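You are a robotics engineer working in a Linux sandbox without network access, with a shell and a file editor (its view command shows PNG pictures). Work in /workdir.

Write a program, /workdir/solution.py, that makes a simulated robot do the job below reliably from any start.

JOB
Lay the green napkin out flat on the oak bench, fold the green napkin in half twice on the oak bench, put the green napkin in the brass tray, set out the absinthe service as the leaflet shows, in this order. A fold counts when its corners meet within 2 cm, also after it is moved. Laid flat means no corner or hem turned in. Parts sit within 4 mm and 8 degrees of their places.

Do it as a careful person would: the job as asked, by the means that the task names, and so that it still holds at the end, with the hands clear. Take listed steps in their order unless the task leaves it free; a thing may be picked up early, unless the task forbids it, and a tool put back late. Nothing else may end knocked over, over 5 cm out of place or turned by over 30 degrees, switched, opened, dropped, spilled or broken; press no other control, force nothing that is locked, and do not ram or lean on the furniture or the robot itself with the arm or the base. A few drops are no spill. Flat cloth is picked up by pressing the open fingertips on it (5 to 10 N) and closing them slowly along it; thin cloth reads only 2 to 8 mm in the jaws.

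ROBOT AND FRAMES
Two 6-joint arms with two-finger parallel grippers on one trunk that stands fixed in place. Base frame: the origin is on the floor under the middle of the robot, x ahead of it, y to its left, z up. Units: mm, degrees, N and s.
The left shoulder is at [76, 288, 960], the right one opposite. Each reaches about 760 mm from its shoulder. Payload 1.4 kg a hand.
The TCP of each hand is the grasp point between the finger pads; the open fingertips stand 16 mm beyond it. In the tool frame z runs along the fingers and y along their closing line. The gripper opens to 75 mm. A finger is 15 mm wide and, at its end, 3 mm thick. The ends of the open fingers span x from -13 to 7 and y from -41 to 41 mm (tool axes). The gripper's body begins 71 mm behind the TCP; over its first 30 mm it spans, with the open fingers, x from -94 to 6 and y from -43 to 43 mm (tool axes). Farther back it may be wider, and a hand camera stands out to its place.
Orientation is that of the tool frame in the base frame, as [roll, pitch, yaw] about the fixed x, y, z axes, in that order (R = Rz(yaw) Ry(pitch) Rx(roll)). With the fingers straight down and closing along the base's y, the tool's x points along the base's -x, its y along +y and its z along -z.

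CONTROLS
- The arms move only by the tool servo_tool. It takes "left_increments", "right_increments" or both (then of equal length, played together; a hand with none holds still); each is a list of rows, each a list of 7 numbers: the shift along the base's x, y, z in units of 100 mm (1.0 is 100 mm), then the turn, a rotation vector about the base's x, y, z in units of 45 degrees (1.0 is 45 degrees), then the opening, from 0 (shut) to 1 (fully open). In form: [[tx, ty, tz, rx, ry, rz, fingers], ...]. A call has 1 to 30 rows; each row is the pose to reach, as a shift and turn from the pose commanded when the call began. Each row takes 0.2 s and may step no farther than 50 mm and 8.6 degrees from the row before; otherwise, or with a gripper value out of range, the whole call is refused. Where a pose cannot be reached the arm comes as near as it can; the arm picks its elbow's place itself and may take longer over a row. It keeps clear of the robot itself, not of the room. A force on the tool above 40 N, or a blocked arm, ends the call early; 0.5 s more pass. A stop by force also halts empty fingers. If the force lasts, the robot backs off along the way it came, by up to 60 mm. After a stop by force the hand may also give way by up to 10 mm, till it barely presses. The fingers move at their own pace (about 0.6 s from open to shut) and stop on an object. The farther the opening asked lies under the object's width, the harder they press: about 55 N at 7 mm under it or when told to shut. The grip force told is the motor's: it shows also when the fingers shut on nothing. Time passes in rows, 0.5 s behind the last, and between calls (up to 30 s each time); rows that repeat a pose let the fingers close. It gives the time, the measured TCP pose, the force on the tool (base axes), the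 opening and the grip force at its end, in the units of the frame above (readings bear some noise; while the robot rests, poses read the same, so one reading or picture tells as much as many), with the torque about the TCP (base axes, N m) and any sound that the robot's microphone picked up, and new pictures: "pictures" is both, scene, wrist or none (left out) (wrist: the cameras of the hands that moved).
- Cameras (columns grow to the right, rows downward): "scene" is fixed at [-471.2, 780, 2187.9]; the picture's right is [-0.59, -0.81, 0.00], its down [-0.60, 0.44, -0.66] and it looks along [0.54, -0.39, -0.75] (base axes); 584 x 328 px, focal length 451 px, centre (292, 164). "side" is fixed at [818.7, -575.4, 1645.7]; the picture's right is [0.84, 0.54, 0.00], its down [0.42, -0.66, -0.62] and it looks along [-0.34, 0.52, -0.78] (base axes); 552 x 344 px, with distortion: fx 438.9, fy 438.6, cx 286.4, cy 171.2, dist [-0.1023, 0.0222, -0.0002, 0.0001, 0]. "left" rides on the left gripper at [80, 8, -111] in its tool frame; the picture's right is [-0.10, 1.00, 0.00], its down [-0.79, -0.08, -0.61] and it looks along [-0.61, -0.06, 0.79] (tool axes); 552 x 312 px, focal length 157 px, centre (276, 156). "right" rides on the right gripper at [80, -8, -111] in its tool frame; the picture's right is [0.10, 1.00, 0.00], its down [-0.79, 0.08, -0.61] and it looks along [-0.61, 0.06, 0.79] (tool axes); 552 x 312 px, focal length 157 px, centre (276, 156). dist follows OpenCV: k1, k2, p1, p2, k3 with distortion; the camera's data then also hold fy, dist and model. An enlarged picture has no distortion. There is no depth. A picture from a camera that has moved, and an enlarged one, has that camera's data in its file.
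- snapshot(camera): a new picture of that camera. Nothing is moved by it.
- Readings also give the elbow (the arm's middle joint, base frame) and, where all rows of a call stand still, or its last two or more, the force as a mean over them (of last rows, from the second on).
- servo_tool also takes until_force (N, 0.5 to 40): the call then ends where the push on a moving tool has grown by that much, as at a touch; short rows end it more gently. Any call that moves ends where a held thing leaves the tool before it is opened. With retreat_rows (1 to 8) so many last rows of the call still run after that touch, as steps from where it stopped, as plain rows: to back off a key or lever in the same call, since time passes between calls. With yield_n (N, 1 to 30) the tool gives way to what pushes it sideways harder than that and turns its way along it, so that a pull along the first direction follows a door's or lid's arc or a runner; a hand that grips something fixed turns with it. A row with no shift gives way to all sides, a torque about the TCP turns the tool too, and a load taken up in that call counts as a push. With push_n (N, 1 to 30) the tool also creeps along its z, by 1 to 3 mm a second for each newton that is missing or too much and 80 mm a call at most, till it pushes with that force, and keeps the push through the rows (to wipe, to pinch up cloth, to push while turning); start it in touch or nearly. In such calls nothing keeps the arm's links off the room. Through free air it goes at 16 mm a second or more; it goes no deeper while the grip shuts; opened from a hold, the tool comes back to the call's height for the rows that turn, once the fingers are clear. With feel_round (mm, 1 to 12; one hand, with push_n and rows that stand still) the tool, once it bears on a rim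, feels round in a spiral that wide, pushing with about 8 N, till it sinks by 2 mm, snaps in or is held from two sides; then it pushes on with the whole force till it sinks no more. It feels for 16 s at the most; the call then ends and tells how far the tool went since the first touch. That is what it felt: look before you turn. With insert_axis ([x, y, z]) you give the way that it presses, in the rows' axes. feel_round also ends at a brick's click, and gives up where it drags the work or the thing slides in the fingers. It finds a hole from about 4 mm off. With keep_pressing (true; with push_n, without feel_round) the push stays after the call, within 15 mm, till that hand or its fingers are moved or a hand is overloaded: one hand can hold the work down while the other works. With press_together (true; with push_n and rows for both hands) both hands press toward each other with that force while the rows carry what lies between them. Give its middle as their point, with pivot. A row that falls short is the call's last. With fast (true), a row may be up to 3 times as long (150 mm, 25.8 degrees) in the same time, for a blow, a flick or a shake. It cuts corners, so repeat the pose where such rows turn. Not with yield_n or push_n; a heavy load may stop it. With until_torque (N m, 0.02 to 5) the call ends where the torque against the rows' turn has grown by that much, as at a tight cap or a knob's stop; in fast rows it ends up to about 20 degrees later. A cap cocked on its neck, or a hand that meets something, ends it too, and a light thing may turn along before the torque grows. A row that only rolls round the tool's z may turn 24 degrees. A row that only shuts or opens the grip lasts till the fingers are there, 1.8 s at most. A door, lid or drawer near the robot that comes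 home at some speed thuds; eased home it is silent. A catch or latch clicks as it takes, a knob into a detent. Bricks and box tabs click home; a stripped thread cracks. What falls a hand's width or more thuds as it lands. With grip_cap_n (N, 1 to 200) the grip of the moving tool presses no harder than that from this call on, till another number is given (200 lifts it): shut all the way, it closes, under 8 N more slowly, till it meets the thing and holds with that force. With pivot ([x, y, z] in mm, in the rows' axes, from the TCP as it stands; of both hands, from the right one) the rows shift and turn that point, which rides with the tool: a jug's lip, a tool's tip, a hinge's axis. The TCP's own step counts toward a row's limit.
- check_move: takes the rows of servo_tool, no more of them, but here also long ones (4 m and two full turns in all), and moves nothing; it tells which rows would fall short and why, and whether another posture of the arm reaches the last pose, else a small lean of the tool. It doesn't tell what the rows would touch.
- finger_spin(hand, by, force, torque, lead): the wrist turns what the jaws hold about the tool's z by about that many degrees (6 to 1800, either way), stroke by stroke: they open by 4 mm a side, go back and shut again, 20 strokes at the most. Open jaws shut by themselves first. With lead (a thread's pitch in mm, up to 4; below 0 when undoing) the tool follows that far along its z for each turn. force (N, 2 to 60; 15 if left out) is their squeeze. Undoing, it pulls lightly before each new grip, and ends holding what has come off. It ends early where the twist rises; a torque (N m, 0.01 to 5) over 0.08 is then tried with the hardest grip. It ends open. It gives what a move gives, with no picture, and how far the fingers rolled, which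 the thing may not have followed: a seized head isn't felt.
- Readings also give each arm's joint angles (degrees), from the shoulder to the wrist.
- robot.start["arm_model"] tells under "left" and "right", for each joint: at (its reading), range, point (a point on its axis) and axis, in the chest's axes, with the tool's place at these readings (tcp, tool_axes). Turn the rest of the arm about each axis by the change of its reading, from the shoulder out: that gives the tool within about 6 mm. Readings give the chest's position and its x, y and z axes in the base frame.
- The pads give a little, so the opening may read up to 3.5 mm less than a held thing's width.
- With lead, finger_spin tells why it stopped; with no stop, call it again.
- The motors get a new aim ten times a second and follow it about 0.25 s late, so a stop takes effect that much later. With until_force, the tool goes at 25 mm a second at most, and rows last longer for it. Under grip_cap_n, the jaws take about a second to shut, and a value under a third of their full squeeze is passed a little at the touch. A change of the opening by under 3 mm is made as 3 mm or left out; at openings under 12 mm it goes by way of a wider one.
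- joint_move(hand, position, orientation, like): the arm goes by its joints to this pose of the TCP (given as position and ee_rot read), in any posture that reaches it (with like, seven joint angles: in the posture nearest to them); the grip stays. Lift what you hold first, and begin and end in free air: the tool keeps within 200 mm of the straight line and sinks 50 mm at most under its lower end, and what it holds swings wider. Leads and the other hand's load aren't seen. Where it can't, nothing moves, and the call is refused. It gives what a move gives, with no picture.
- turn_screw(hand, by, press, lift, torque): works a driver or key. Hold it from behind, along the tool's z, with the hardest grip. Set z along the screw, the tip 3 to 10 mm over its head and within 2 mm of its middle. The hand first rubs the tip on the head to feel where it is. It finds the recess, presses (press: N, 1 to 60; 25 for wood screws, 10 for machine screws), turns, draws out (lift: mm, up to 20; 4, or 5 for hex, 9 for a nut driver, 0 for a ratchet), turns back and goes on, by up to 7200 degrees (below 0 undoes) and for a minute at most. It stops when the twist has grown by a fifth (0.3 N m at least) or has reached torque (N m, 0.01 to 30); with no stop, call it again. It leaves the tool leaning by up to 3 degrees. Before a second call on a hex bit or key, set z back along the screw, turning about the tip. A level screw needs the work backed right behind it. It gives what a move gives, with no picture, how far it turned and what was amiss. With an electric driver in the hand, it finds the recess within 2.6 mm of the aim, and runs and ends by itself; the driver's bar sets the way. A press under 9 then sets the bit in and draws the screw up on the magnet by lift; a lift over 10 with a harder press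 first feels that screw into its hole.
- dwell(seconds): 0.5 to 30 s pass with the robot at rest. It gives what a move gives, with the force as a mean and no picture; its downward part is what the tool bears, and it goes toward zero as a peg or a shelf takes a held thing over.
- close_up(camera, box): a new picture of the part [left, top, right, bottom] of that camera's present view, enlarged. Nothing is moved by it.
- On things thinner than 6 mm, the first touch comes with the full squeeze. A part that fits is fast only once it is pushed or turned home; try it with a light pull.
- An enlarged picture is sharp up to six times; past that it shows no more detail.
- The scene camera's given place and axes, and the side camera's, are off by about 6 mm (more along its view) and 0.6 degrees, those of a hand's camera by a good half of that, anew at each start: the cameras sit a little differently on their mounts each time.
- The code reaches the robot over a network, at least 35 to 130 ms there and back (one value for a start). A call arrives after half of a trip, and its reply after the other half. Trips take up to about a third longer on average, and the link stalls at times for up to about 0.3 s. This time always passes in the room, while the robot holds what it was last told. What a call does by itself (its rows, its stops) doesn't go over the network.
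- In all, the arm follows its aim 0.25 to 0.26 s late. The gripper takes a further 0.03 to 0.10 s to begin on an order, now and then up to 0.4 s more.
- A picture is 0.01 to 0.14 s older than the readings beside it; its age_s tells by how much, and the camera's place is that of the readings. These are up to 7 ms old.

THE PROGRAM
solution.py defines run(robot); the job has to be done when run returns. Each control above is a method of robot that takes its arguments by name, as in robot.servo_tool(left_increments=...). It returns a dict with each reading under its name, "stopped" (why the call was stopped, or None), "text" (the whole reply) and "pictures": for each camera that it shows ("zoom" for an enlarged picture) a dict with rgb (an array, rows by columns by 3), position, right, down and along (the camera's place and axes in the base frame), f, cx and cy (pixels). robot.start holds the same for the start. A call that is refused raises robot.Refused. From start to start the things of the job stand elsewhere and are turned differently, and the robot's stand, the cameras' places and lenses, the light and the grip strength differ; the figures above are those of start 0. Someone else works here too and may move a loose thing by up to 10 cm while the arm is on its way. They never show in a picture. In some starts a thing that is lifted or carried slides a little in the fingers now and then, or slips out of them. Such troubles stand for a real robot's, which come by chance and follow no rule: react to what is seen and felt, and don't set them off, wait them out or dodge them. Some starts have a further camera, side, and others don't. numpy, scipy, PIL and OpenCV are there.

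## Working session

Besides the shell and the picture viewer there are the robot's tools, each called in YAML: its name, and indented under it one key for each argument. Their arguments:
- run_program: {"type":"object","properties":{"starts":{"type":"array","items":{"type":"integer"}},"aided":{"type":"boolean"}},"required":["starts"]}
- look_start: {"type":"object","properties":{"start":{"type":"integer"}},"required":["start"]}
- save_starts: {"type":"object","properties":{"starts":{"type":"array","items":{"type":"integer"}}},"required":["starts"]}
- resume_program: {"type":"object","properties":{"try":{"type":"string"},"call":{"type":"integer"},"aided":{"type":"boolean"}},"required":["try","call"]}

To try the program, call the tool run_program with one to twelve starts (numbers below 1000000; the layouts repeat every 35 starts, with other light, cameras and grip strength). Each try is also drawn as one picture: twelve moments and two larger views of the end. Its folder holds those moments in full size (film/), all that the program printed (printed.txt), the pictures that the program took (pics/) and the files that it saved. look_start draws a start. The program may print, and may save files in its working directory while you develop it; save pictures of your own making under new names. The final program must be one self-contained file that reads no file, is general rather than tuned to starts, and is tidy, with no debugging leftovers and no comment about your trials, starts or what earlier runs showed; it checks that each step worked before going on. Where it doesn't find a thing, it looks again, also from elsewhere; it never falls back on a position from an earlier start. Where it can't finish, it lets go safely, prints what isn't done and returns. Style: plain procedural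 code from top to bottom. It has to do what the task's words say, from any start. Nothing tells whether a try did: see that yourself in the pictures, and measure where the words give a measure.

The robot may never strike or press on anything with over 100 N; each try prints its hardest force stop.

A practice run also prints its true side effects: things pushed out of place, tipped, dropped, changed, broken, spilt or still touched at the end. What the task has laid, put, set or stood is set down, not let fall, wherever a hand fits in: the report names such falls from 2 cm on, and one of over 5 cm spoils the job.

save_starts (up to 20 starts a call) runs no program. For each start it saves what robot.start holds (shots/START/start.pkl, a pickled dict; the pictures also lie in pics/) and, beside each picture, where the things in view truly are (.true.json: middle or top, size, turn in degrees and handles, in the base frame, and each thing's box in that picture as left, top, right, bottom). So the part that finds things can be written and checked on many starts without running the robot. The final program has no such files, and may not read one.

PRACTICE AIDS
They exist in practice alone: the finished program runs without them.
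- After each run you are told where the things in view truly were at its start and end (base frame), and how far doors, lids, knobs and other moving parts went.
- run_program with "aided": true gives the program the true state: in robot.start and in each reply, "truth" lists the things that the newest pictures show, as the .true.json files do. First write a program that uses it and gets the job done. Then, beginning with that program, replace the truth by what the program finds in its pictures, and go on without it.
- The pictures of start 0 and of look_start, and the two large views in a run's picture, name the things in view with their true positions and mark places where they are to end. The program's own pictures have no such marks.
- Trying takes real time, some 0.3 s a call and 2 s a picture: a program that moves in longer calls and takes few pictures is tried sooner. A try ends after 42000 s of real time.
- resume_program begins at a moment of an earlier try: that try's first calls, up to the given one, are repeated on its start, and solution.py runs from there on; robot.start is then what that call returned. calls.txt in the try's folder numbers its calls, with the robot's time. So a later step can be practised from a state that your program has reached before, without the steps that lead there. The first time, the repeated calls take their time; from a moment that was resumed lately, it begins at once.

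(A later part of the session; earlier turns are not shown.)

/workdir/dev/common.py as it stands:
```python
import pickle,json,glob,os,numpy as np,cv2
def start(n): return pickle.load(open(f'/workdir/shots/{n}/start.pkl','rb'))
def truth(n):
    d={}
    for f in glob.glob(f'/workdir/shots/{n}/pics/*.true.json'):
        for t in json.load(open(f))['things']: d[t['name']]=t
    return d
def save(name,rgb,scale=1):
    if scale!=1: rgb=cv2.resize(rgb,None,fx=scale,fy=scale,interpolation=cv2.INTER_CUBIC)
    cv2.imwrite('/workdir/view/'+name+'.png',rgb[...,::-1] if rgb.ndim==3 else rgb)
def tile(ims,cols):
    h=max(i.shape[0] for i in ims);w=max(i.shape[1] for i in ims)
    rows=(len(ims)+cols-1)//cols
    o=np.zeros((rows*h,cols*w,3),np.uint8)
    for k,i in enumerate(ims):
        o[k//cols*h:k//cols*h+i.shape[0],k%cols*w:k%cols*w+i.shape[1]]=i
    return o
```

View /workdir/view/scenes0.png

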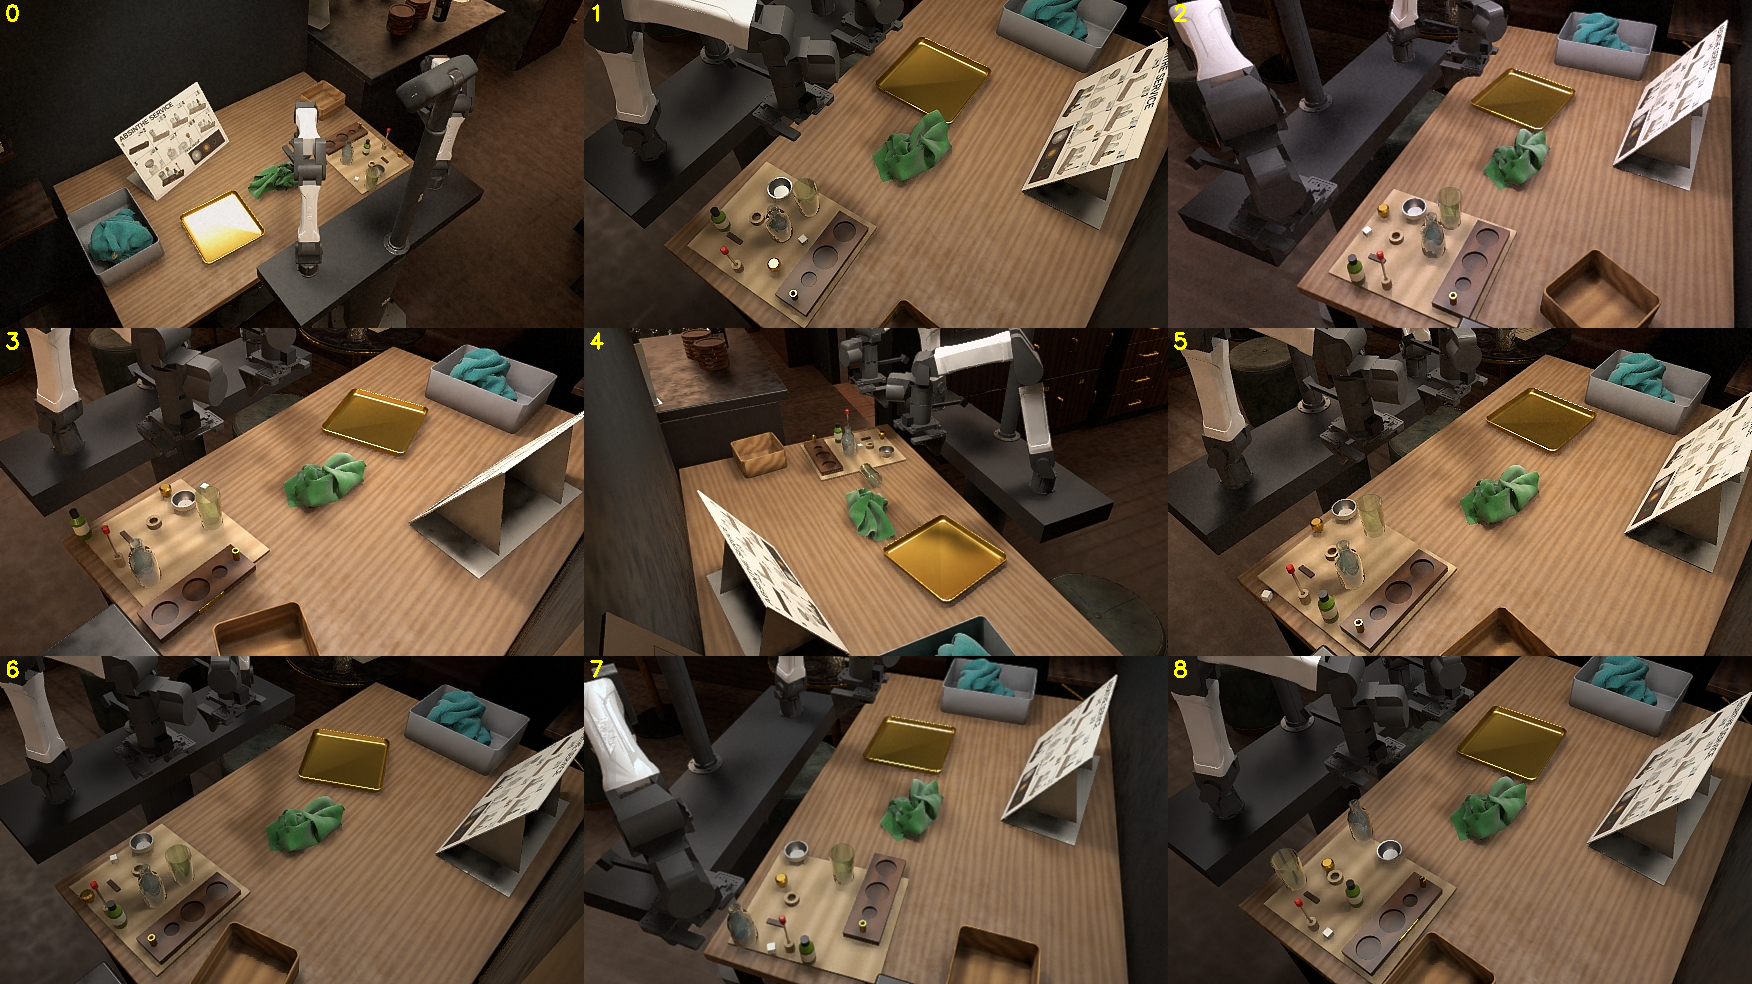

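View /workdir/view/scenes3.png

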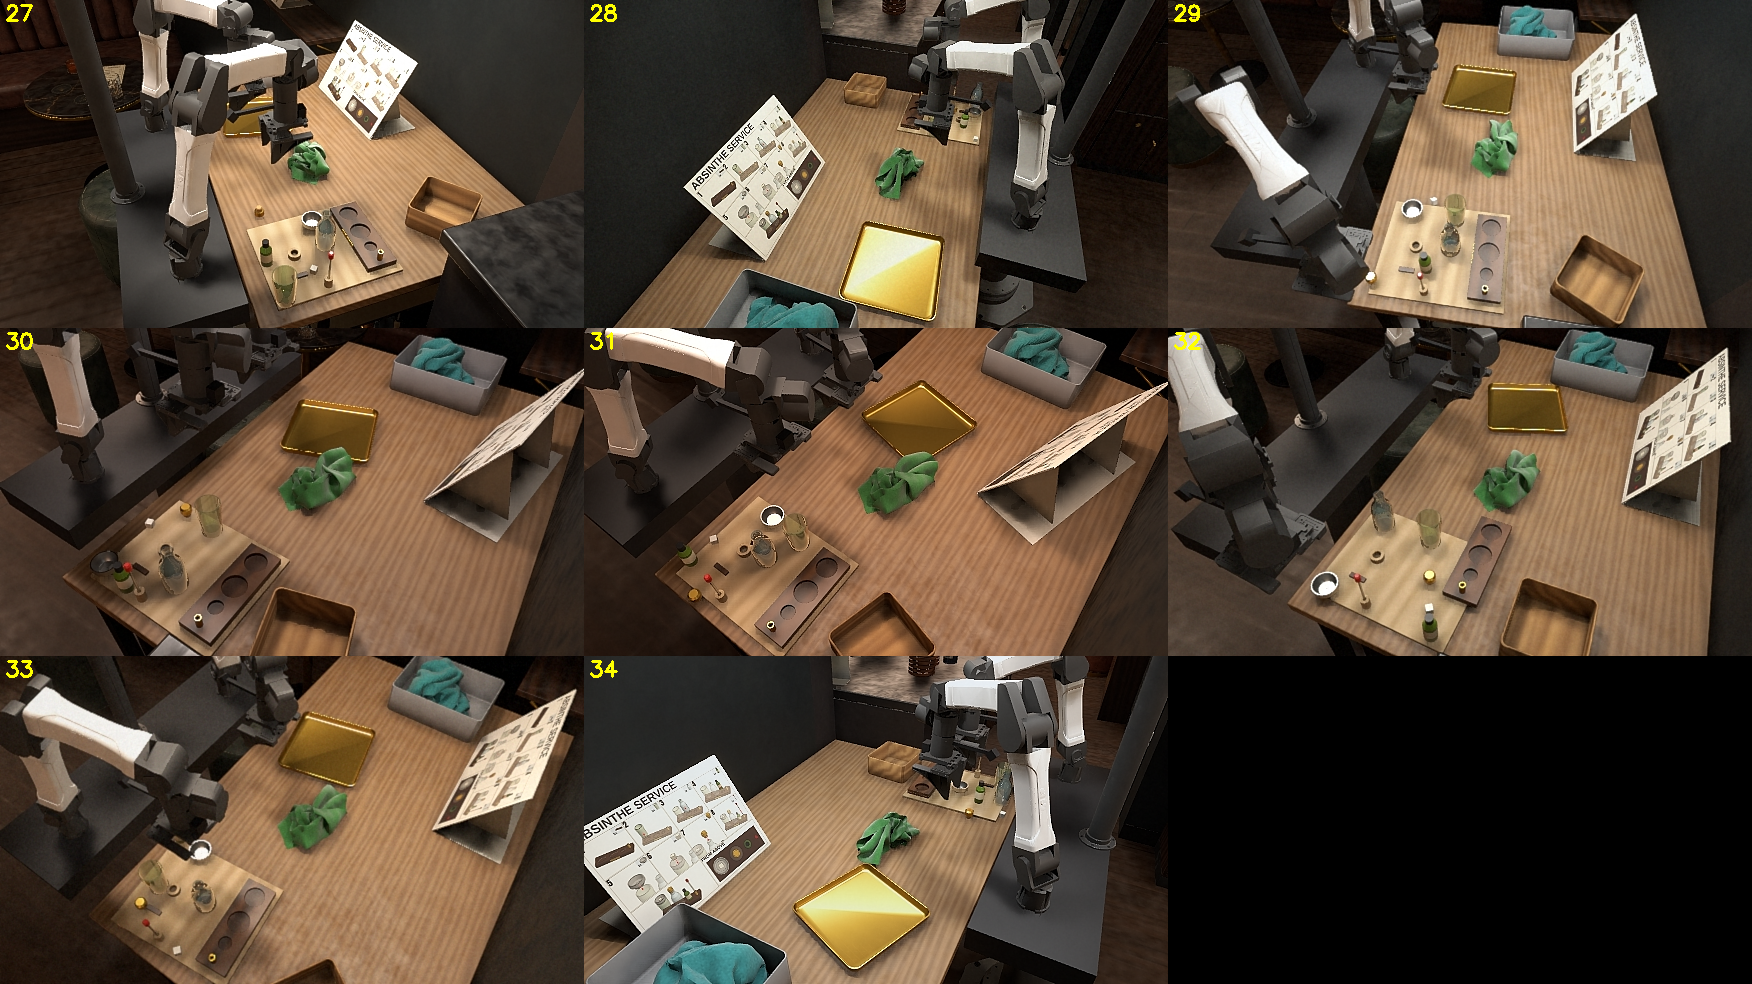

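```bash
cd /workdir; cat > solution.py <<'E'
import numpy as np, pickle
def run(robot):
    r=robot.close_up(camera='scene',box=[110,75,235,205])
    print(r['text'])
    print({k:v for k,v in r['pictures']['zoom'].items() if k!='rgb'}, r['pictures']['zoom']['rgb'].shape)
    r=robot.close_up(camera='left',box=[340,170,500,312])
    r=robot.close_up(camera='side',box=[110,150,310,340])
    r=robot.close_up(camera='side',box=[280,120,370,200])
    r=robot.close_up(camera='right',box=[290,80,450,220])
    r=robot.close_up(camera='left',box=[240,110,370,200])
    print(r.keys())
    print(r.get('truth'))
E
cd dev; python3 -c "
from common import *
for n in range(35):
    s=start(n);t=truth(n)
    print(n, s['left_position'],s['right_position'], s['pictures']['scene']['position'],s['pictures']['scene']['f'], s['pictures']['side']['position'], s['pictures']['side']['f'])
for n in range(35):
    t=truth(n)
    print(n,' '.join(f\"{k.split()[-1][:6]}:{t[k]['centre'][0]:.0f},{t[k]['centre'][1]:.0f},{t[k]['foot_top_z'][0]:.0f}/{t[k]['yaw']:.0f}\"+(f\"T{t[k]['tilt']}\" if t[k]['tilt']>3 else '') for k in ['absinthe board','walnut serving plank','reservoir glass','small carafe','absinthe miniature','dripper bowl','absinthe sugar cube','carafe stopper','stirrer'] if k in t))
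"
```

```text
0 [324.8, 85.3, 961.2] [254.4, -474.8, 958.0] [-471.2  780.  2187.9] 450.6 [ 818.7 -575.4 1645.7] 438.9
1 [305.4, 130.6, 983.4] [309.0, -116.2, 960.8] [ 800.  -479.2 1683.8] 450.6 [ 268.1 -239.8 1857.9] 291.3
2 [312.1, 117.7, 960.9] [260.1, -464.0, 1008.4] [ 715.2 -754.8 1551.8] 447.3 [  31.6 1407.1 2004.6] 438.9
3 [320.2, 84.6, 963.8] [346.0, -186.6, 962.2] [1005.6 -537.  1511.6] 447.1 [ 218.5  837.8 1511.8] 323.5
4 [315.2, 102.7, 961.6] [330.5, -213.4, 980.4] [ 901.7 1058.5 1589.8] 443.9 [  -59.4 -1336.7  1795.3] 438.9
5 [321.4, 93.6, 961.0] [299.5, -145.9, 960.3] [ 927.5 -590.6 1524. ] 450.6 [ 273.9 -890.1 1148.4] 389.3
6 [267.4, 63.3, 996.6] [291.4, -161.1, 1003.3] [1014.6 -500.6 1608.2] 445.0 [ 131.9 -851.3 1244.6] 392.9
7 [301.0, 138.6, 1018.5] [257.5, -466.1, 959.7] [ 679.8 -765.5 1594.2] 450.6 [ 118.7  815.9 1594.2] 364.2
8 [309.2, 119.5, 962.1] [307.3, -123.1, 962.4] [ 870.7 -544.7 1612. ] 450.6 [ 116.9 1065.1 1845.5] 438.9
9 [286.6, 173.3, 992.4] [322.1, -82.9, 961.1] [ 335.5 -551.4 1594.2] 310.5 [1021.6 -632.9 1833.5] 438.9
10 [255.4, 90.8, 1017.5] [279.4, -181.9, 1019.4] [ 912.9 -524.4 1657. ] 450.6 [ 286.1  808.6 1720.4] 364.9
11 [305.0, 131.6, 961.7] [252.3, -472.9, 958.6] [ 781.5 -606.4 1696.5] 438.9 [ 408.7  809.  1641.3] 350.3
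12 [316.9, 100.2, 962.8] [256.4, -475.7, 1000.6] [ 537.4 -569.1 1765.7] 349.6 [-138.9  978.8 2327.1] 438.9
13 [272.0, 35.8, 998.8] [196.5, -515.5, 959.3] [ 990.7 -884.8 1779.9] 450.6 [-378.1 1030.6 2162.4] 438.9
14 [312.8, 109.3, 962.8] [296.3, -150.9, 1025.2] [ 948.8 -630.3 1480. ] 450.6 [ 174.2 1555.8 1887.4] 438.9
15 [272.2, 6.7, 964.3] [316.6, -233.8, 961.1] [ 464.3 -750.4 1569.6] 322.8 [ 325.   740.2 1569.9] 293.6
16 [312.4, 110.5, 961.7] [350.4, -178.0, 960.9] [ 897.8 -666.3 1995.1] 450.6 [-287.6 1021.4 2301.7] 438.9
17 [318.0, 106.6, 961.4] [341.7, -195.9, 960.7] [ 931.7 -975.  2315.8] 450.6 [-344.8 -734.2 2315.9] 438.9
18 [314.1, 103.4, 963.1] [254.3, -99.2, 1017.6] [  38.4 -740.4 2005.8] 391.9 [ 902.3 -459.3 1701.8] 430.7
19 [305.0, 130.5, 963.9] [264.2, -455.8, 960.0] [ 955.7 -885.3 1828. ] 450.6 [ 303.8  820.8 1600.8] 361.1
20 [315.1, 98.7, 961.9] [304.2, -132.5, 960.8] [ 790.5 -347.8 1731.1] 450.6 [ -256.9 -1157.1  1926.5] 438.9
21 [318.5, 91.7, 963.0] [308.3, -126.4, 1002.2] [ 291.2 -869.5 1445. ] 381.8 [   9.3 1246.7 1616.7] 438.9
22 [302.2, 145.3, 998.0] [344.9, -190.5, 960.6] [ 931.8 -646.6 1914.6] 450.6 [ 250.8  368.7 1836.9] 333.8
23 [324.1, 86.5, 960.9] [336.6, -203.7, 960.2] [ 272.9 -754.7 1443.6] 340.1 [ 946.2 -649.8 1443.8] 419.0
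24 [312.2, 111.6, 993.5] [286.4, -171.2, 982.8] [ 122.3 -667.6 1443.4] 319.4 [ 767.  -695.  1443.4] 411.3
25 [318.8, 107.7, 960.6] [244.9, -482.0, 959.5] [-259.   824.  2309.8] 450.6 [ 725.6 -581.3 1680.7] 381.3
26 [304.1, 130.8, 1008.7] [307.7, -121.3, 962.4] [ 908.9 -406.2 1665.6] 439.8 [  81.  1135.4 1693.5] 438.9
27 [256.6, 86.4, 1015.0] [312.5, -111.5, 986.3] [  74.3 -986.  1641.1] 450.6 [ 812.1 -675.9 1452.9] 436.5
28 [308.3, 122.2, 961.4] [329.1, -216.0, 960.8] [ 274.   921.4 1575.2] 328.3 [ 763.5 -690.6 1513.8] 360.2
29 [269.4, 49.0, 962.5] [237.4, -494.1, 959.3] [ 546.1 -716.6 1620. ] 359.5 [ 461.9  821.2 1482.3] 321.5
30 [261.1, 70.8, 1005.5] [280.1, -179.3, 1024.6] [ 855.  -680.9 1550.5] 450.6 [ 275.4 1120.9 1763.3] 438.9
31 [312.2, 111.3, 961.3] [305.6, -127.7, 960.5] [ 876.  -481.7 1711.1] 450.6 [-274.5 -493.3 1975. ] 425.4
32 [306.1, 128.3, 961.6] [260.9, -463.9, 1002.8] [ 717.7 -679.2 1574.3] 424.9 [-589.9 1061.5 2043.8] 438.9
33 [306.1, 126.3, 961.3] [336.4, -202.7, 960.5] [ 808.5 -463.4 1729.2] 425.2 [-230.  -795.8 2305.8] 438.9
34 [320.3, 94.9, 963.3] [315.5, -110.2, 960.6] [  69.6 1016.5 1517.5] 419.4 [ 904.1 -425.8 1737.3] 414.5
0 board:401,-258,735/-91 plank:515,-259,744/-91 glass:247,-173,744/176 carafe:411,-188,744/-63 miniat:394,-285,744/-148 bowl:282,-248,744/-173 cube:304,-149,744/-151 stoppe:294,-391,744/71 stirre:369,-371,744/-91
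1 board:392,-256,735/-87 plank:507,-250,744/-87 glass:394,-168,744/99 carafe:385,-253,744/84 miniat:268,-318,744/-67 bowl:312,-176,744/-87 cube:438,-240,744/80 stoppe:432,-322,744/-102 stirre:368,-372,744/-87
2 board:401,-249,735/-92 plank:516,-253,744/-92 glass:419,-155,744/-92 carafe:416,-240,744/-92 miniat:304,-370,744/-125 bowl:328,-162,744/-92 cube:258,-259,744/160 stoppe:265,-197,744/148 stirre:368,-361,744/-92
3 board:384,-263,735/-91 plank:528,-303,744/89 glass:400,-168,744/-91 carafe:425,-353,744/78 miniat:224,-387,744/169 bowl:310,-177,744/-91 cube:294,-106,735/13T90 stoppe:251,-187,744/174 stirre:353,-374,744/-91
4 board:412,-311,735/-90 plank:527,-312,744/-90 glass:422,-111,723/-13T87 carafe:427,-301,744/-90 miniat:431,-404,744/134 bowl:303,-232,744/150 cube:374,-320,744/-172 stoppe:266,-353,744/-127 stirre:382,-423,744/-90
5 board:387,-264,735/-88 plank:501,-261,744/-88 glass:331,-158,744/-75 carafe:394,-284,744/-113 miniat:428,-370,744/-158 bowl:238,-165,744/-74 cube:285,-418,735/113T90 stoppe:228,-238,744/90 stirre:360,-378,744/-88
6 board:384,-267,735/-88 plank:499,-262,744/-88 glass:401,-207,744/-174 carafe:400,-289,744/-91 miniat:399,-379,744/130 bowl:250,-220,744/-80 cube:237,-294,744/-22 stoppe:298,-394,744/-21 stirre:359,-381,744/-88
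7 board:387,-257,735/-88 plank:491,-194,744/-89 glass:399,-161,744/-88 carafe:260,-375,744/-138 miniat:407,-379,744/66 bowl:265,-133,744/73 cube:326,-384,744/31 stoppe:272,-226,744/-42 stirre:361,-370,744/-88
8 board:397,-259,735/-89 plank:501,-266,744/89 glass:252,-316,744/-179 carafe:282,-129,744/-140 miniat:401,-277,744/-148 bowl:381,-140,744/124 cube:408,-367,744/-91 stoppe:292,-250,744/30 stirre:369,-373,744/-89
9 board:388,-211,735/-88 plank:503,-206,744/-88 glass:273,-221,744/-71 carafe:397,-163,744/52 miniat:409,-300,744/-5 bowl:314,-70,728/-103T24 cube:224,-132,744/-5 stoppe:268,-304,744/106 stirre:363,-326,744/-88
10 board:385,-267,735/-91 plank:500,-268,744/-91 glass:394,-59,718/-4T87 carafe:366,-264,744/10 miniat:225,-335,744/-56 bowl:280,-205,744/155 cube:294,-139,744/-36 stoppe:243,-395,744/180 stirre:354,-379,744/-91
11 board:381,-263,735/-87 plank:495,-257,744/-87 glass:387,-63,718/2T87 carafe:397,-209,744/-7 miniat:291,-393,744/18 bowl:245,-140,744/-104 cube:420,-380,744/-84 stoppe:222,-371,744/-76 stirre:357,-377,744/-87
12 board:384,-260,735/-92 plank:502,-284,744/-98 glass:402,-166,744/-92 carafe:385,-250,744/-136 miniat:267,-246,744/146 bowl:288,-116,726/-153T27 cube:359,-334,744/-178 stoppe:252,-350,744/-88 stirre:351,-371,744/-92
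13 board:363,-358,735/-91 plank:478,-359,744/-91 glass:359,-404,744/163 carafe:225,-403,744/10 miniat:309,-297,744/-178 bowl:241,-277,744/-135 cube:218,-488,744/-35 stoppe:274,-476,744/147 stirre:332,-471,744/-91
14 board:396,-265,735/-90 plank:522,-163,744/82 glass:416,-179,744/115 carafe:382,-295,744/-105 miniat:436,-368,744/4 bowl:260,-162,744/50 cube:253,-237,744/14 stoppe:536,-331,744/-159 stirre:366,-379,744/-91
15 board:345,-365,735/-90 plank:484,-396,744/90 glass:411,-159,718/-166T87 carafe:348,-381,744/120 miniat:199,-177,730/-179T90 bowl:270,-280,744/-90 cube:204,-309,744/-35 stoppe:210,-396,744/121 stirre:315,-479,744/-90
16 board:384,-258,735/-88 plank:499,-253,744/-88 glass:395,-162,744/-88 carafe:248,-340,744/64 miniat:422,-331,744/166 bowl:242,-250,744/-75 cube:283,-132,744/41 stoppe:346,-284,744/-14 stirre:359,-373,744/-88
17 board:395,-265,735/-90 plank:510,-265,744/-90 glass:385,-56,728/-131T86 carafe:392,-224,744/-43 miniat:243,-281,744/88 bowl:285,-185,744/56 cube:402,-357,744/48 stoppe:311,-392,744/-16 stirre:365,-377,744/-90
18 board:392,-255,735/-87 plank:507,-249,744/-87 glass:402,-159,744/-87 carafe:292,-220,744/-5 miniat:378,-331,744/-88 bowl:297,-137,744/67 cube:207,-231,735/-82T90 stoppe:269,-387,744/133 stirre:368,-368,744/-87
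19 board:339,-253,735/-86 plank:464,-155,744/90 glass:207,-343,744/90 carafe:324,-240,744/-90 miniat:207,-236,744/-138 bowl:264,-143,744/151 cube:355,-370,744/-151 stoppe:191,-169,744/75 stirre:318,-367,744/-86
20 board:341,-253,735/-96 plank:456,-265,744/-96 glass:356,-137,744/-89 carafe:332,-241,744/175 miniat:202,-370,744/-16 bowl:206,-179,744/-78 cube:205,-297,744/29 stoppe:335,-360,744/-101 stirre:301,-362,744/-96
21 board:395,-265,735/-90 plank:521,-291,744/98 glass:412,-61,718/-178T87 carafe:258,-161,744/-140 miniat:422,-396,744/-112 bowl:249,-392,744/-78 cube:414,-222,744/104 stoppe:393,-277,744/77 stirre:365,-377,744/-90
22 board:402,-253,735/-93 plank:517,-259,744/-93 glass:307,-365,744/1 carafe:427,-145,744/100 miniat:384,-222,744/-86 bowl:328,-120,744/21 cube:370,-311,744/-176 stoppe:238,-289,744/-174 stirre:367,-365,744/-93
23 board:398,-255,735/-88 plank:513,-252,744/-88 glass:389,-139,744/-90 carafe:413,-245,744/-88 miniat:236,-131,744/-69 bowl:283,-201,744/81 cube:268,-279,744/169 stoppe:242,-354,744/149 stirre:372,-370,744/-88
24 board:394,-254,735/-92 plank:513,-288,744/81 glass:405,-132,744/-125 carafe:408,-288,744/-160 miniat:234,-296,744/57 bowl:323,-166,744/-92 cube:252,-164,744/-126 stoppe:316,-378,744/35 stirre:360,-365,744/-92
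25 board:451,-313,735/-90 plank:566,-314,744/-90 glass:453,-185,744/175 carafe:431,-276,744/-21 miniat:295,-312,744/-25 bowl:364,-171,727/72T27 cube:382,-427,744/-98 stoppe:292,-187,744/112 stirre:421,-425,744/-90
26 board:384,-265,735/-89 plank:507,-191,744/-99 glass:384,-149,744/128 carafe:392,-293,744/137 miniat:263,-256,744/-3 bowl:279,-155,744/-134 cube:317,-374,744/110 stoppe:230,-374,744/-98 stirre:357,-378,744/-89
27 board:400,-256,735/-89 plank:515,-254,744/-89 glass:260,-373,744/-162 carafe:414,-246,744/-89 miniat:252,-254,744/-124 bowl:408,-168,744/-14 cube:353,-321,744/-43 stoppe:285,-72,735/121T180 stirre:372,-370,744/-89
28 board:360,-258,735/-89 plank:475,-256,744/-89 glass:373,-136,744/-149 carafe:237,-395,744/6 miniat:265,-223,744/-154 bowl:232,-316,744/-171 cube:209,-146,744/5 stoppe:319,-304,744/21 stirre:333,-371,744/-89
29 board:445,-315,735/-90 plank:560,-315,744/-90 glass:460,-220,744/-90 carafe:460,-305,744/-90 miniat:408,-368,744/-29 bowl:337,-212,744/90 cube:388,-168,735/-50T27 stoppe:283,-418,744/20 stirre:415,-429,744/-90
30 board:356,-314,735/-91 plank:471,-315,744/-91 glass:326,-209,744/-71 carafe:359,-363,744/-89 miniat:281,-425,744/-91 bowl:207,-414,744/-19 cube:196,-277,744/18 stoppe:245,-206,744/0 stirre:325,-427,744/-91
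31 board:395,-265,735/-90 plank:510,-265,744/-90 glass:410,-170,744/-90 carafe:375,-247,744/-125 miniat:237,-357,744/12 bowl:315,-160,744/95 cube:241,-288,744/-124 stoppe:315,-410,735/94 stirre:365,-377,744/-90
32 board:382,-252,735/-91 plank:525,-159,744/-89 glass:398,-158,744/-91 carafe:269,-159,744/122 miniat:507,-366,744/49 bowl:249,-367,744/-31 cube:479,-319,744/37 stoppe:448,-256,744/-132 stirre:350,-364,744/-91
33 board:397,-260,735/-85 plank:512,-249,744/-85 glass:283,-278,744/100 carafe:411,-248,744/-85 miniat:235,-144,744/-42 bowl:310,-147,744/140 cube:435,-375,744/51 stoppe:288,-340,744/122 stirre:377,-376,744/-85
34 board:395,-265,735/-90 plank:510,-265,744/-90 glass:267,-340,744/115 carafe:242,-246,744/172 miniat:312,-213,744/117 bowl:393,-253,744/38 cube:220,-176,735/175 stoppe:316,-118,735/-113 stirre:365,-379,744/-90
```

run_program:
  starts: [0]
  aided: true

```text
start 0: the program ran to its end; ended at 0 s after 6 calls; force stops 0; side effects: none; picture: runs/003_start0/film.png
truly, at the start (base frame, mm): green napkin middle [499.0, 104.0, 758.0], its own corners [[436.0, 115.0, 736.0], [488.0, -4.0, 736.0], [492.0, 109.0, 806.0], [510.0, 226.0, 736.0]], 18% lying open; oak bench top [587.0, 220.0, 735.0], turned -90.0 degrees; linen tray top [439.0, 413.0, 739.0], turned -93.0 degrees; walnut serving plank middle [515.0, -259.0, 766.0], turned -91.0 degrees; reservoir glass middle [247.0, -173.0, 789.0], turned 176.0 degrees; small carafe middle [411.0, -188.0, 800.0], turned -63.0 degrees; absinthe miniature middle [394.0, -285.0, 784.0], turned -148.0 degrees; dripper bowl middle [282.0, -248.0, 756.0], turned -173.0 degrees; absinthe sugar cube middle [304.0, -149.0, 752.0], turned -151.0 degrees; carafe stopper middle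 [294.0, -391.0, 759.0], turned 71.0 degrees; stirrer middle [369.0, -371.0, 803.0], turned -91.0 degrees; absinthe board middle [401.0, -258.0, 753.0], turned -91.0 degrees; brass tray middle [439.0, 413.0, 746.0], turned -93.0 degrees
truly, at the end (base frame, mm): green napkin middle [499.0, 104.0, 758.0], its own corners [[436.0, 115.0, 736.0], [488.0, -4.0, 736.0], [492.0, 109.0, 806.0], [510.0, 226.0, 736.0]], 18% lying open; oak bench top [587.0, 220.0, 735.0], turned -90.0 degrees; linen tray top [439.0, 413.0, 739.0], turned -93.0 degrees; walnut serving plank middle [515.0, -259.0, 766.0], turned -91.0 degrees; reservoir glass middle [247.0, -173.0, 789.0], turned 176.0 degrees; small carafe middle [411.0, -188.0, 800.0], turned -63.0 degrees; absinthe miniature middle [394.0, -285.0, 784.0], turned -148.0 degrees; dripper bowl middle [282.0, -248.0, 756.0], turned -173.0 degrees; absinthe sugar cube middle [304.0, -149.0, 752.0], turned -151.0 degrees; carafe stopper middle [294.0, -391.0, 759.0], turned 71.0 degrees; stirrer middle [369.0, -371.0, 803.0], turned -91.0 degrees; absinthe board middle [401.0, -258.0, 753.0], turned -91.0 degrees; brass tray middle [439.0, 413.0, 746.0], turned -93.0 degrees
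2.52 times; it has an f, cx and cy of its own
{'position': array([-471.2,  780. , 2187.9]), 'right': array([-0.5895, -0.8078,  0.    ]), 'down': array([-0.605 ,  0.4415, -0.6626]), 'along': array([ 0.5352, -0.3906, -0.749 ]), 'f': 1136.9, 'cx': 593.5, 'cy': 224.6, 'age_s': 0.104} (328, 584, 3)
dict_keys(['stopped', 'text', '3.47 times; it has an f, cx and cy of its own', 'truth', 'pictures'])
[{'name': 'green napkin', 'centre': [499.0, 104.0, 758.0], 'corners': [[466.0, 238.0, 746.0], [427.0, 36.0, 747.0], [541.0, 16.0, 765.0], [537.0, 234.0, 747.0]], 'top_z': 806.0, 'own_corners': [[436.0, 115.0, 736.0], [488.0, -4.0, 736.0], [492.0, 109.0, 806.0], [510.0, 226.0, 736.0]], 'lies_open': 0.18}, {'name': 'oak bench', 'top': [587.0, 220.0, 735.0], 'size': [1290.0, 800.0], 'yaw': -90.0}, {'name': 'linen tray', 'top': [439.0, 413.0, 739.0], 'size': [236.0, 236.0], 'yaw': -93.0}, {'name': 'walnut serving plank', 'centre': [515.0, -259.0, 766.0], 'size': [230.0, 80.0, 45.0], 'yaw': -91.0, 'tilt': 0, 'foot_top_z': [744.0, 789.0]}, {'name': 'reservoir glass', 'centre': [247.0, -173.0, 789.0], 'size': [57.0, 57.0, 90.0], 'yaw': 176.0, 'tilt': 0, 'foot_top_z': [744.0, 834.0]}, {'name': 'small carafe', 'centre': [411.0, -188.0, 800.0], 'size': [52.0, 52.0, 112.0], 'yaw': -63.0, 'tilt': 0, 'foot_top_z': [744.0, 856.0]}, {'name': 'absinthe miniature', 'centre': [394.0, -285.0, 784.0], 'size': [30.0, 30.0, 80.0], 'yaw': -148.0, 'tilt': 0, 'foot_top_z': [744.0, 824.0]}, {'name': 'dripper bowl', 'centre': [282.0, -248.0, 756.0], 'size': [58.0, 55.0, 24.0], 'yaw': -173.0, 'tilt': 0, 'foot_top_z': [744.0, 768.0]}, {'name': 'absinthe sugar cube', 'centre': [304.0, -149.0, 752.0], 'size': [16.0, 16.0, 16.0], 'yaw': -151.0, 'tilt': 0, 'foot_top_z': [744.0, 760.0]}, {'name': 'carafe stopper', 'centre':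 [294.0, -391.0, 759.0], 'size': [28.0, 28.0, 31.0], 'yaw': 71.0, 'tilt': 0, 'foot_top_z': [744.0, 775.0]}, {'name': 'stirrer', 'centre': [369.0, -371.0, 803.0], 'size': [13.0, 12.0, 119.0], 'yaw': -91.0, 'tilt': 2, 'foot_top_z': [744.0, 863.0]}, {'name': 'absinthe board', 'centre': [401.0, -258.0, 753.0], 'size': [270.0, 330.0, 36.0], 'yaw': -91.0, 'tilt': 0, 'foot_top_z': [735.0, 771.0]}, {'name': 'brass tray', 'centre': [439.0, 413.0, 746.0], 'size': [250.0, 250.0, 22.0], 'yaw': -93.0, 'tilt': 0, 'foot_top_z': [735.0, 757.0]}]
```

```bash
cd /workdir; ls -R runs/003_start0; cat runs/003_start0/calls.txt; cd dev; python3 -c "
from common import *
fs=sorted(glob.glob('../runs/003_start0/pics/*zoom*.png'))
print(fs)
ims=[cv2.imread(f)[...,::-1] for f in fs]
ims[1]=ims[1][::-1,::-1]
save('z',tile(ims,2),1.5)
"
```

```text
runs/003_start0:
calls.txt
film
film.png
pics
printed.txt
solution.py

runs/003_start0/film:
00_0s.png
01_0s.png
02_0s.png
03_0s.png
04_0s.png
05_0s.png
06_0s.png
07_0s.png
08_0s.png
09_0s.png
10_0s.png
11_0s.png

runs/003_start0/pics:
000_left.json
000_left.png
000_right.json
000_right.png
000_scene.json
000_scene.png
000_side.json
000_side.png
001_zoom.json
001_zoom.png
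002_zoom.json
002_zoom.png
003_zoom.json
003_zoom.png
004_zoom.json
004_zoom.png
005_zoom.json
005_zoom.png
006_zoom.json
006_zoom.png
1 0.1 s close_up
2 0.1 s close_up
3 0.2 s close_up
4 0.3 s close_up
5 0.3 s close_up
6 0.4 s close_up
['../runs/003_start0/pics/001_zoom.png', '../runs/003_start0/pics/002_zoom.png', '../runs/003_start0/pics/003_zoom.png', '../runs/003_start0/pics/004_zoom.png', '../runs/003_start0/pics/005_zoom.png', '../runs/003_start0/pics/006_zoom.png']
```

View /workdir/view/z.png

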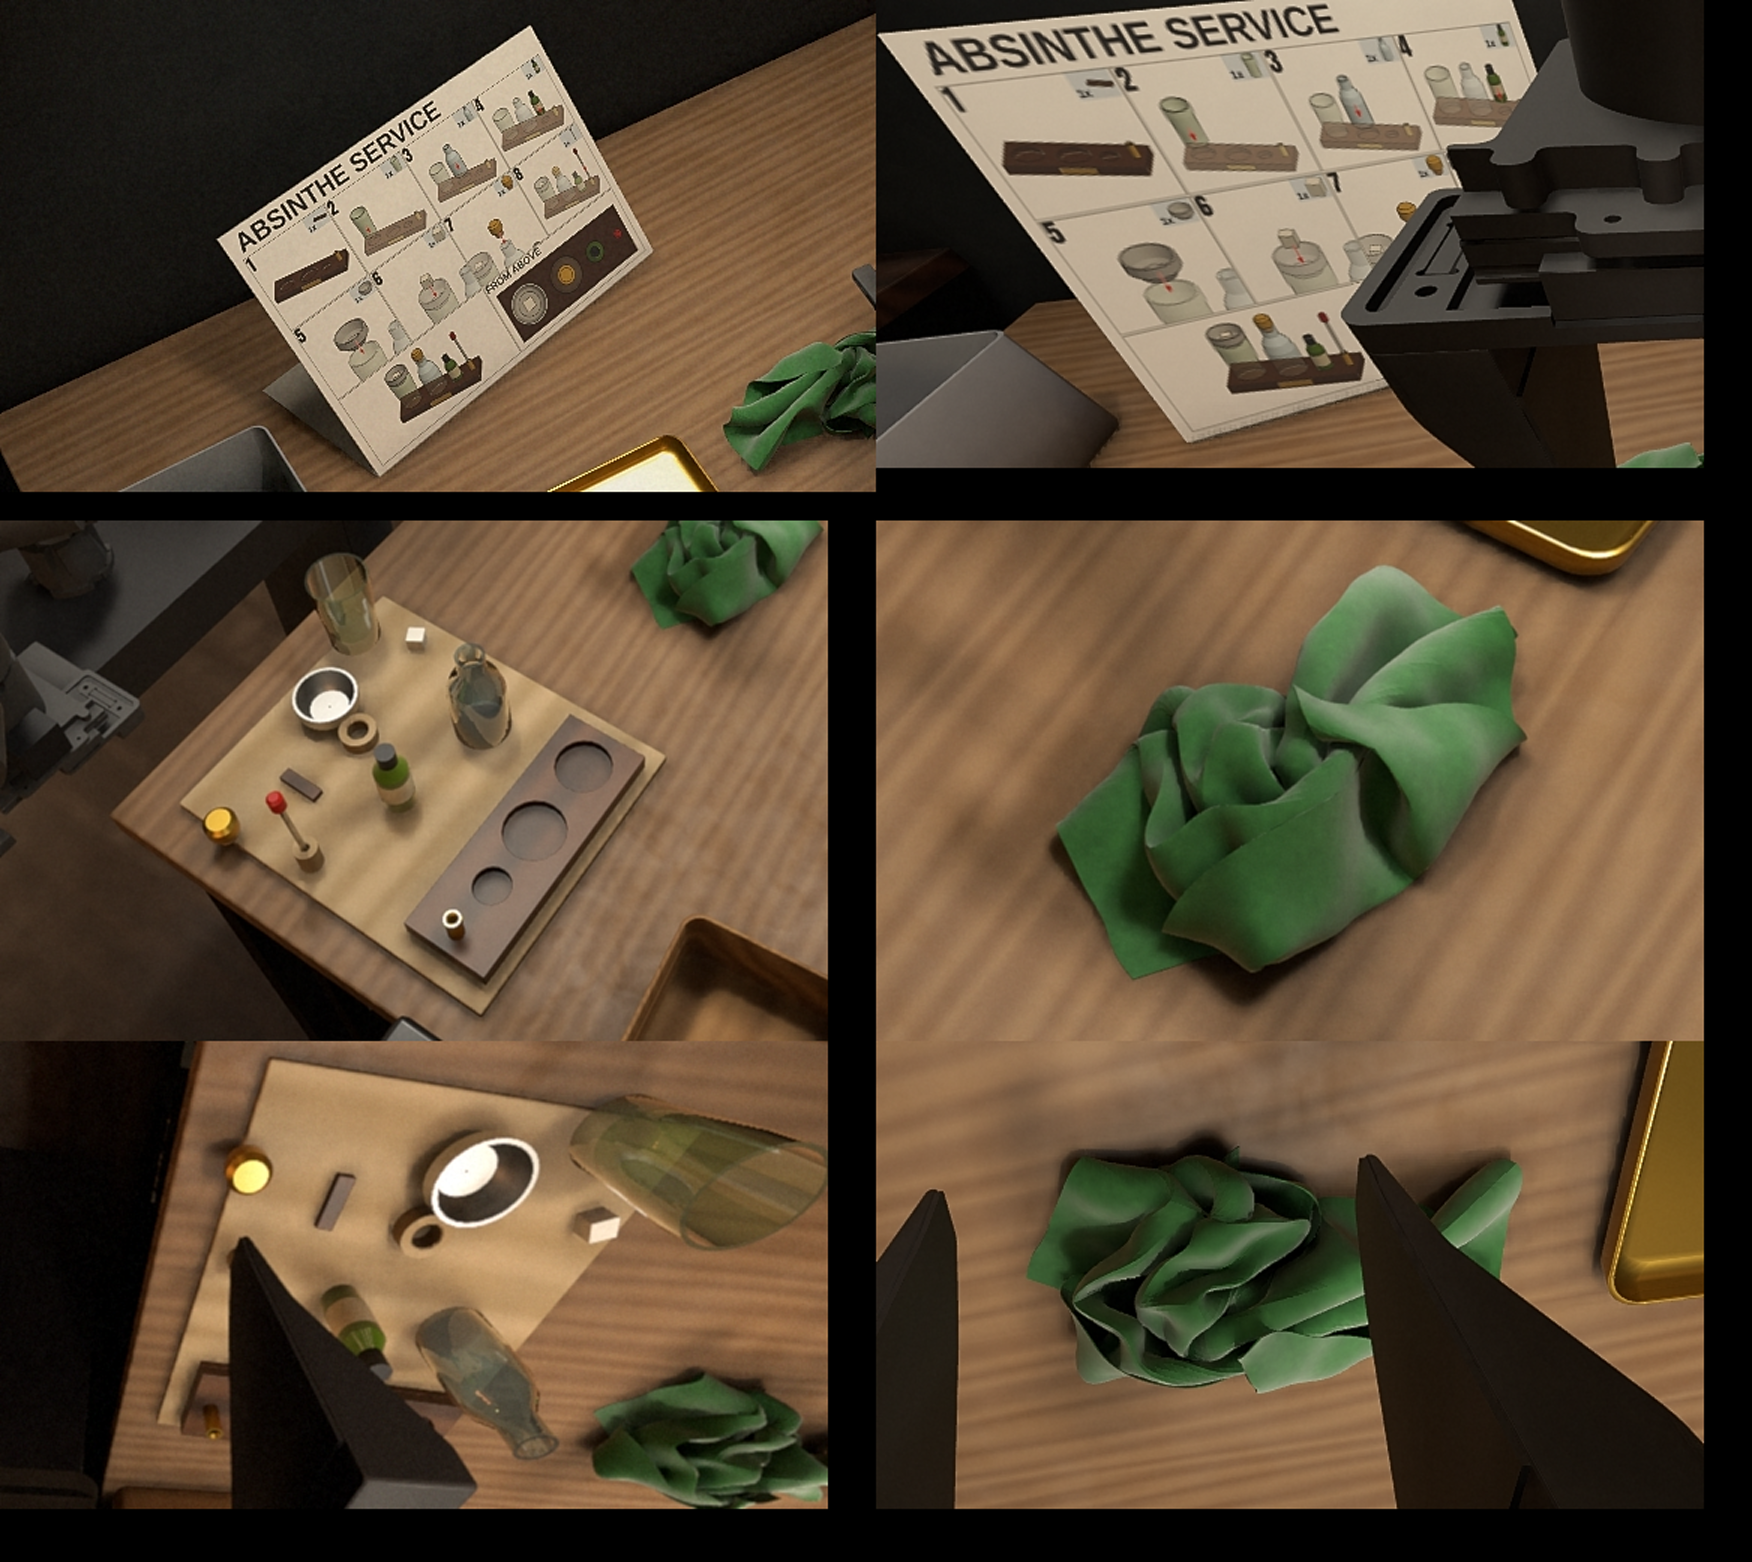

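```bash
cd /workdir; cat > solution.py <<'E'
import numpy as np, pickle
def proj(c,p):
    d=np.array(p)-c['position']; z=d@c['along']
    return c['cx']+c['f']*(d@c['right'])/z, c['cy']+c['f']*(d@c['down'])/z, c['f']/z
def run(robot):
    T={t['name']:t for t in robot.start['truth']}
    for cam in ['scene','side']:
        c=robot.start['pictures'][cam]
        p=np.array(T['absinthe board']['centre'])+[-20,30,20]
        u,v,s=proj(c,p)
        r=robot.close_up(camera=cam,box=[u-200*s,v-200*s,u+200*s,v+200*s])
E
```

```text
(no output)
```

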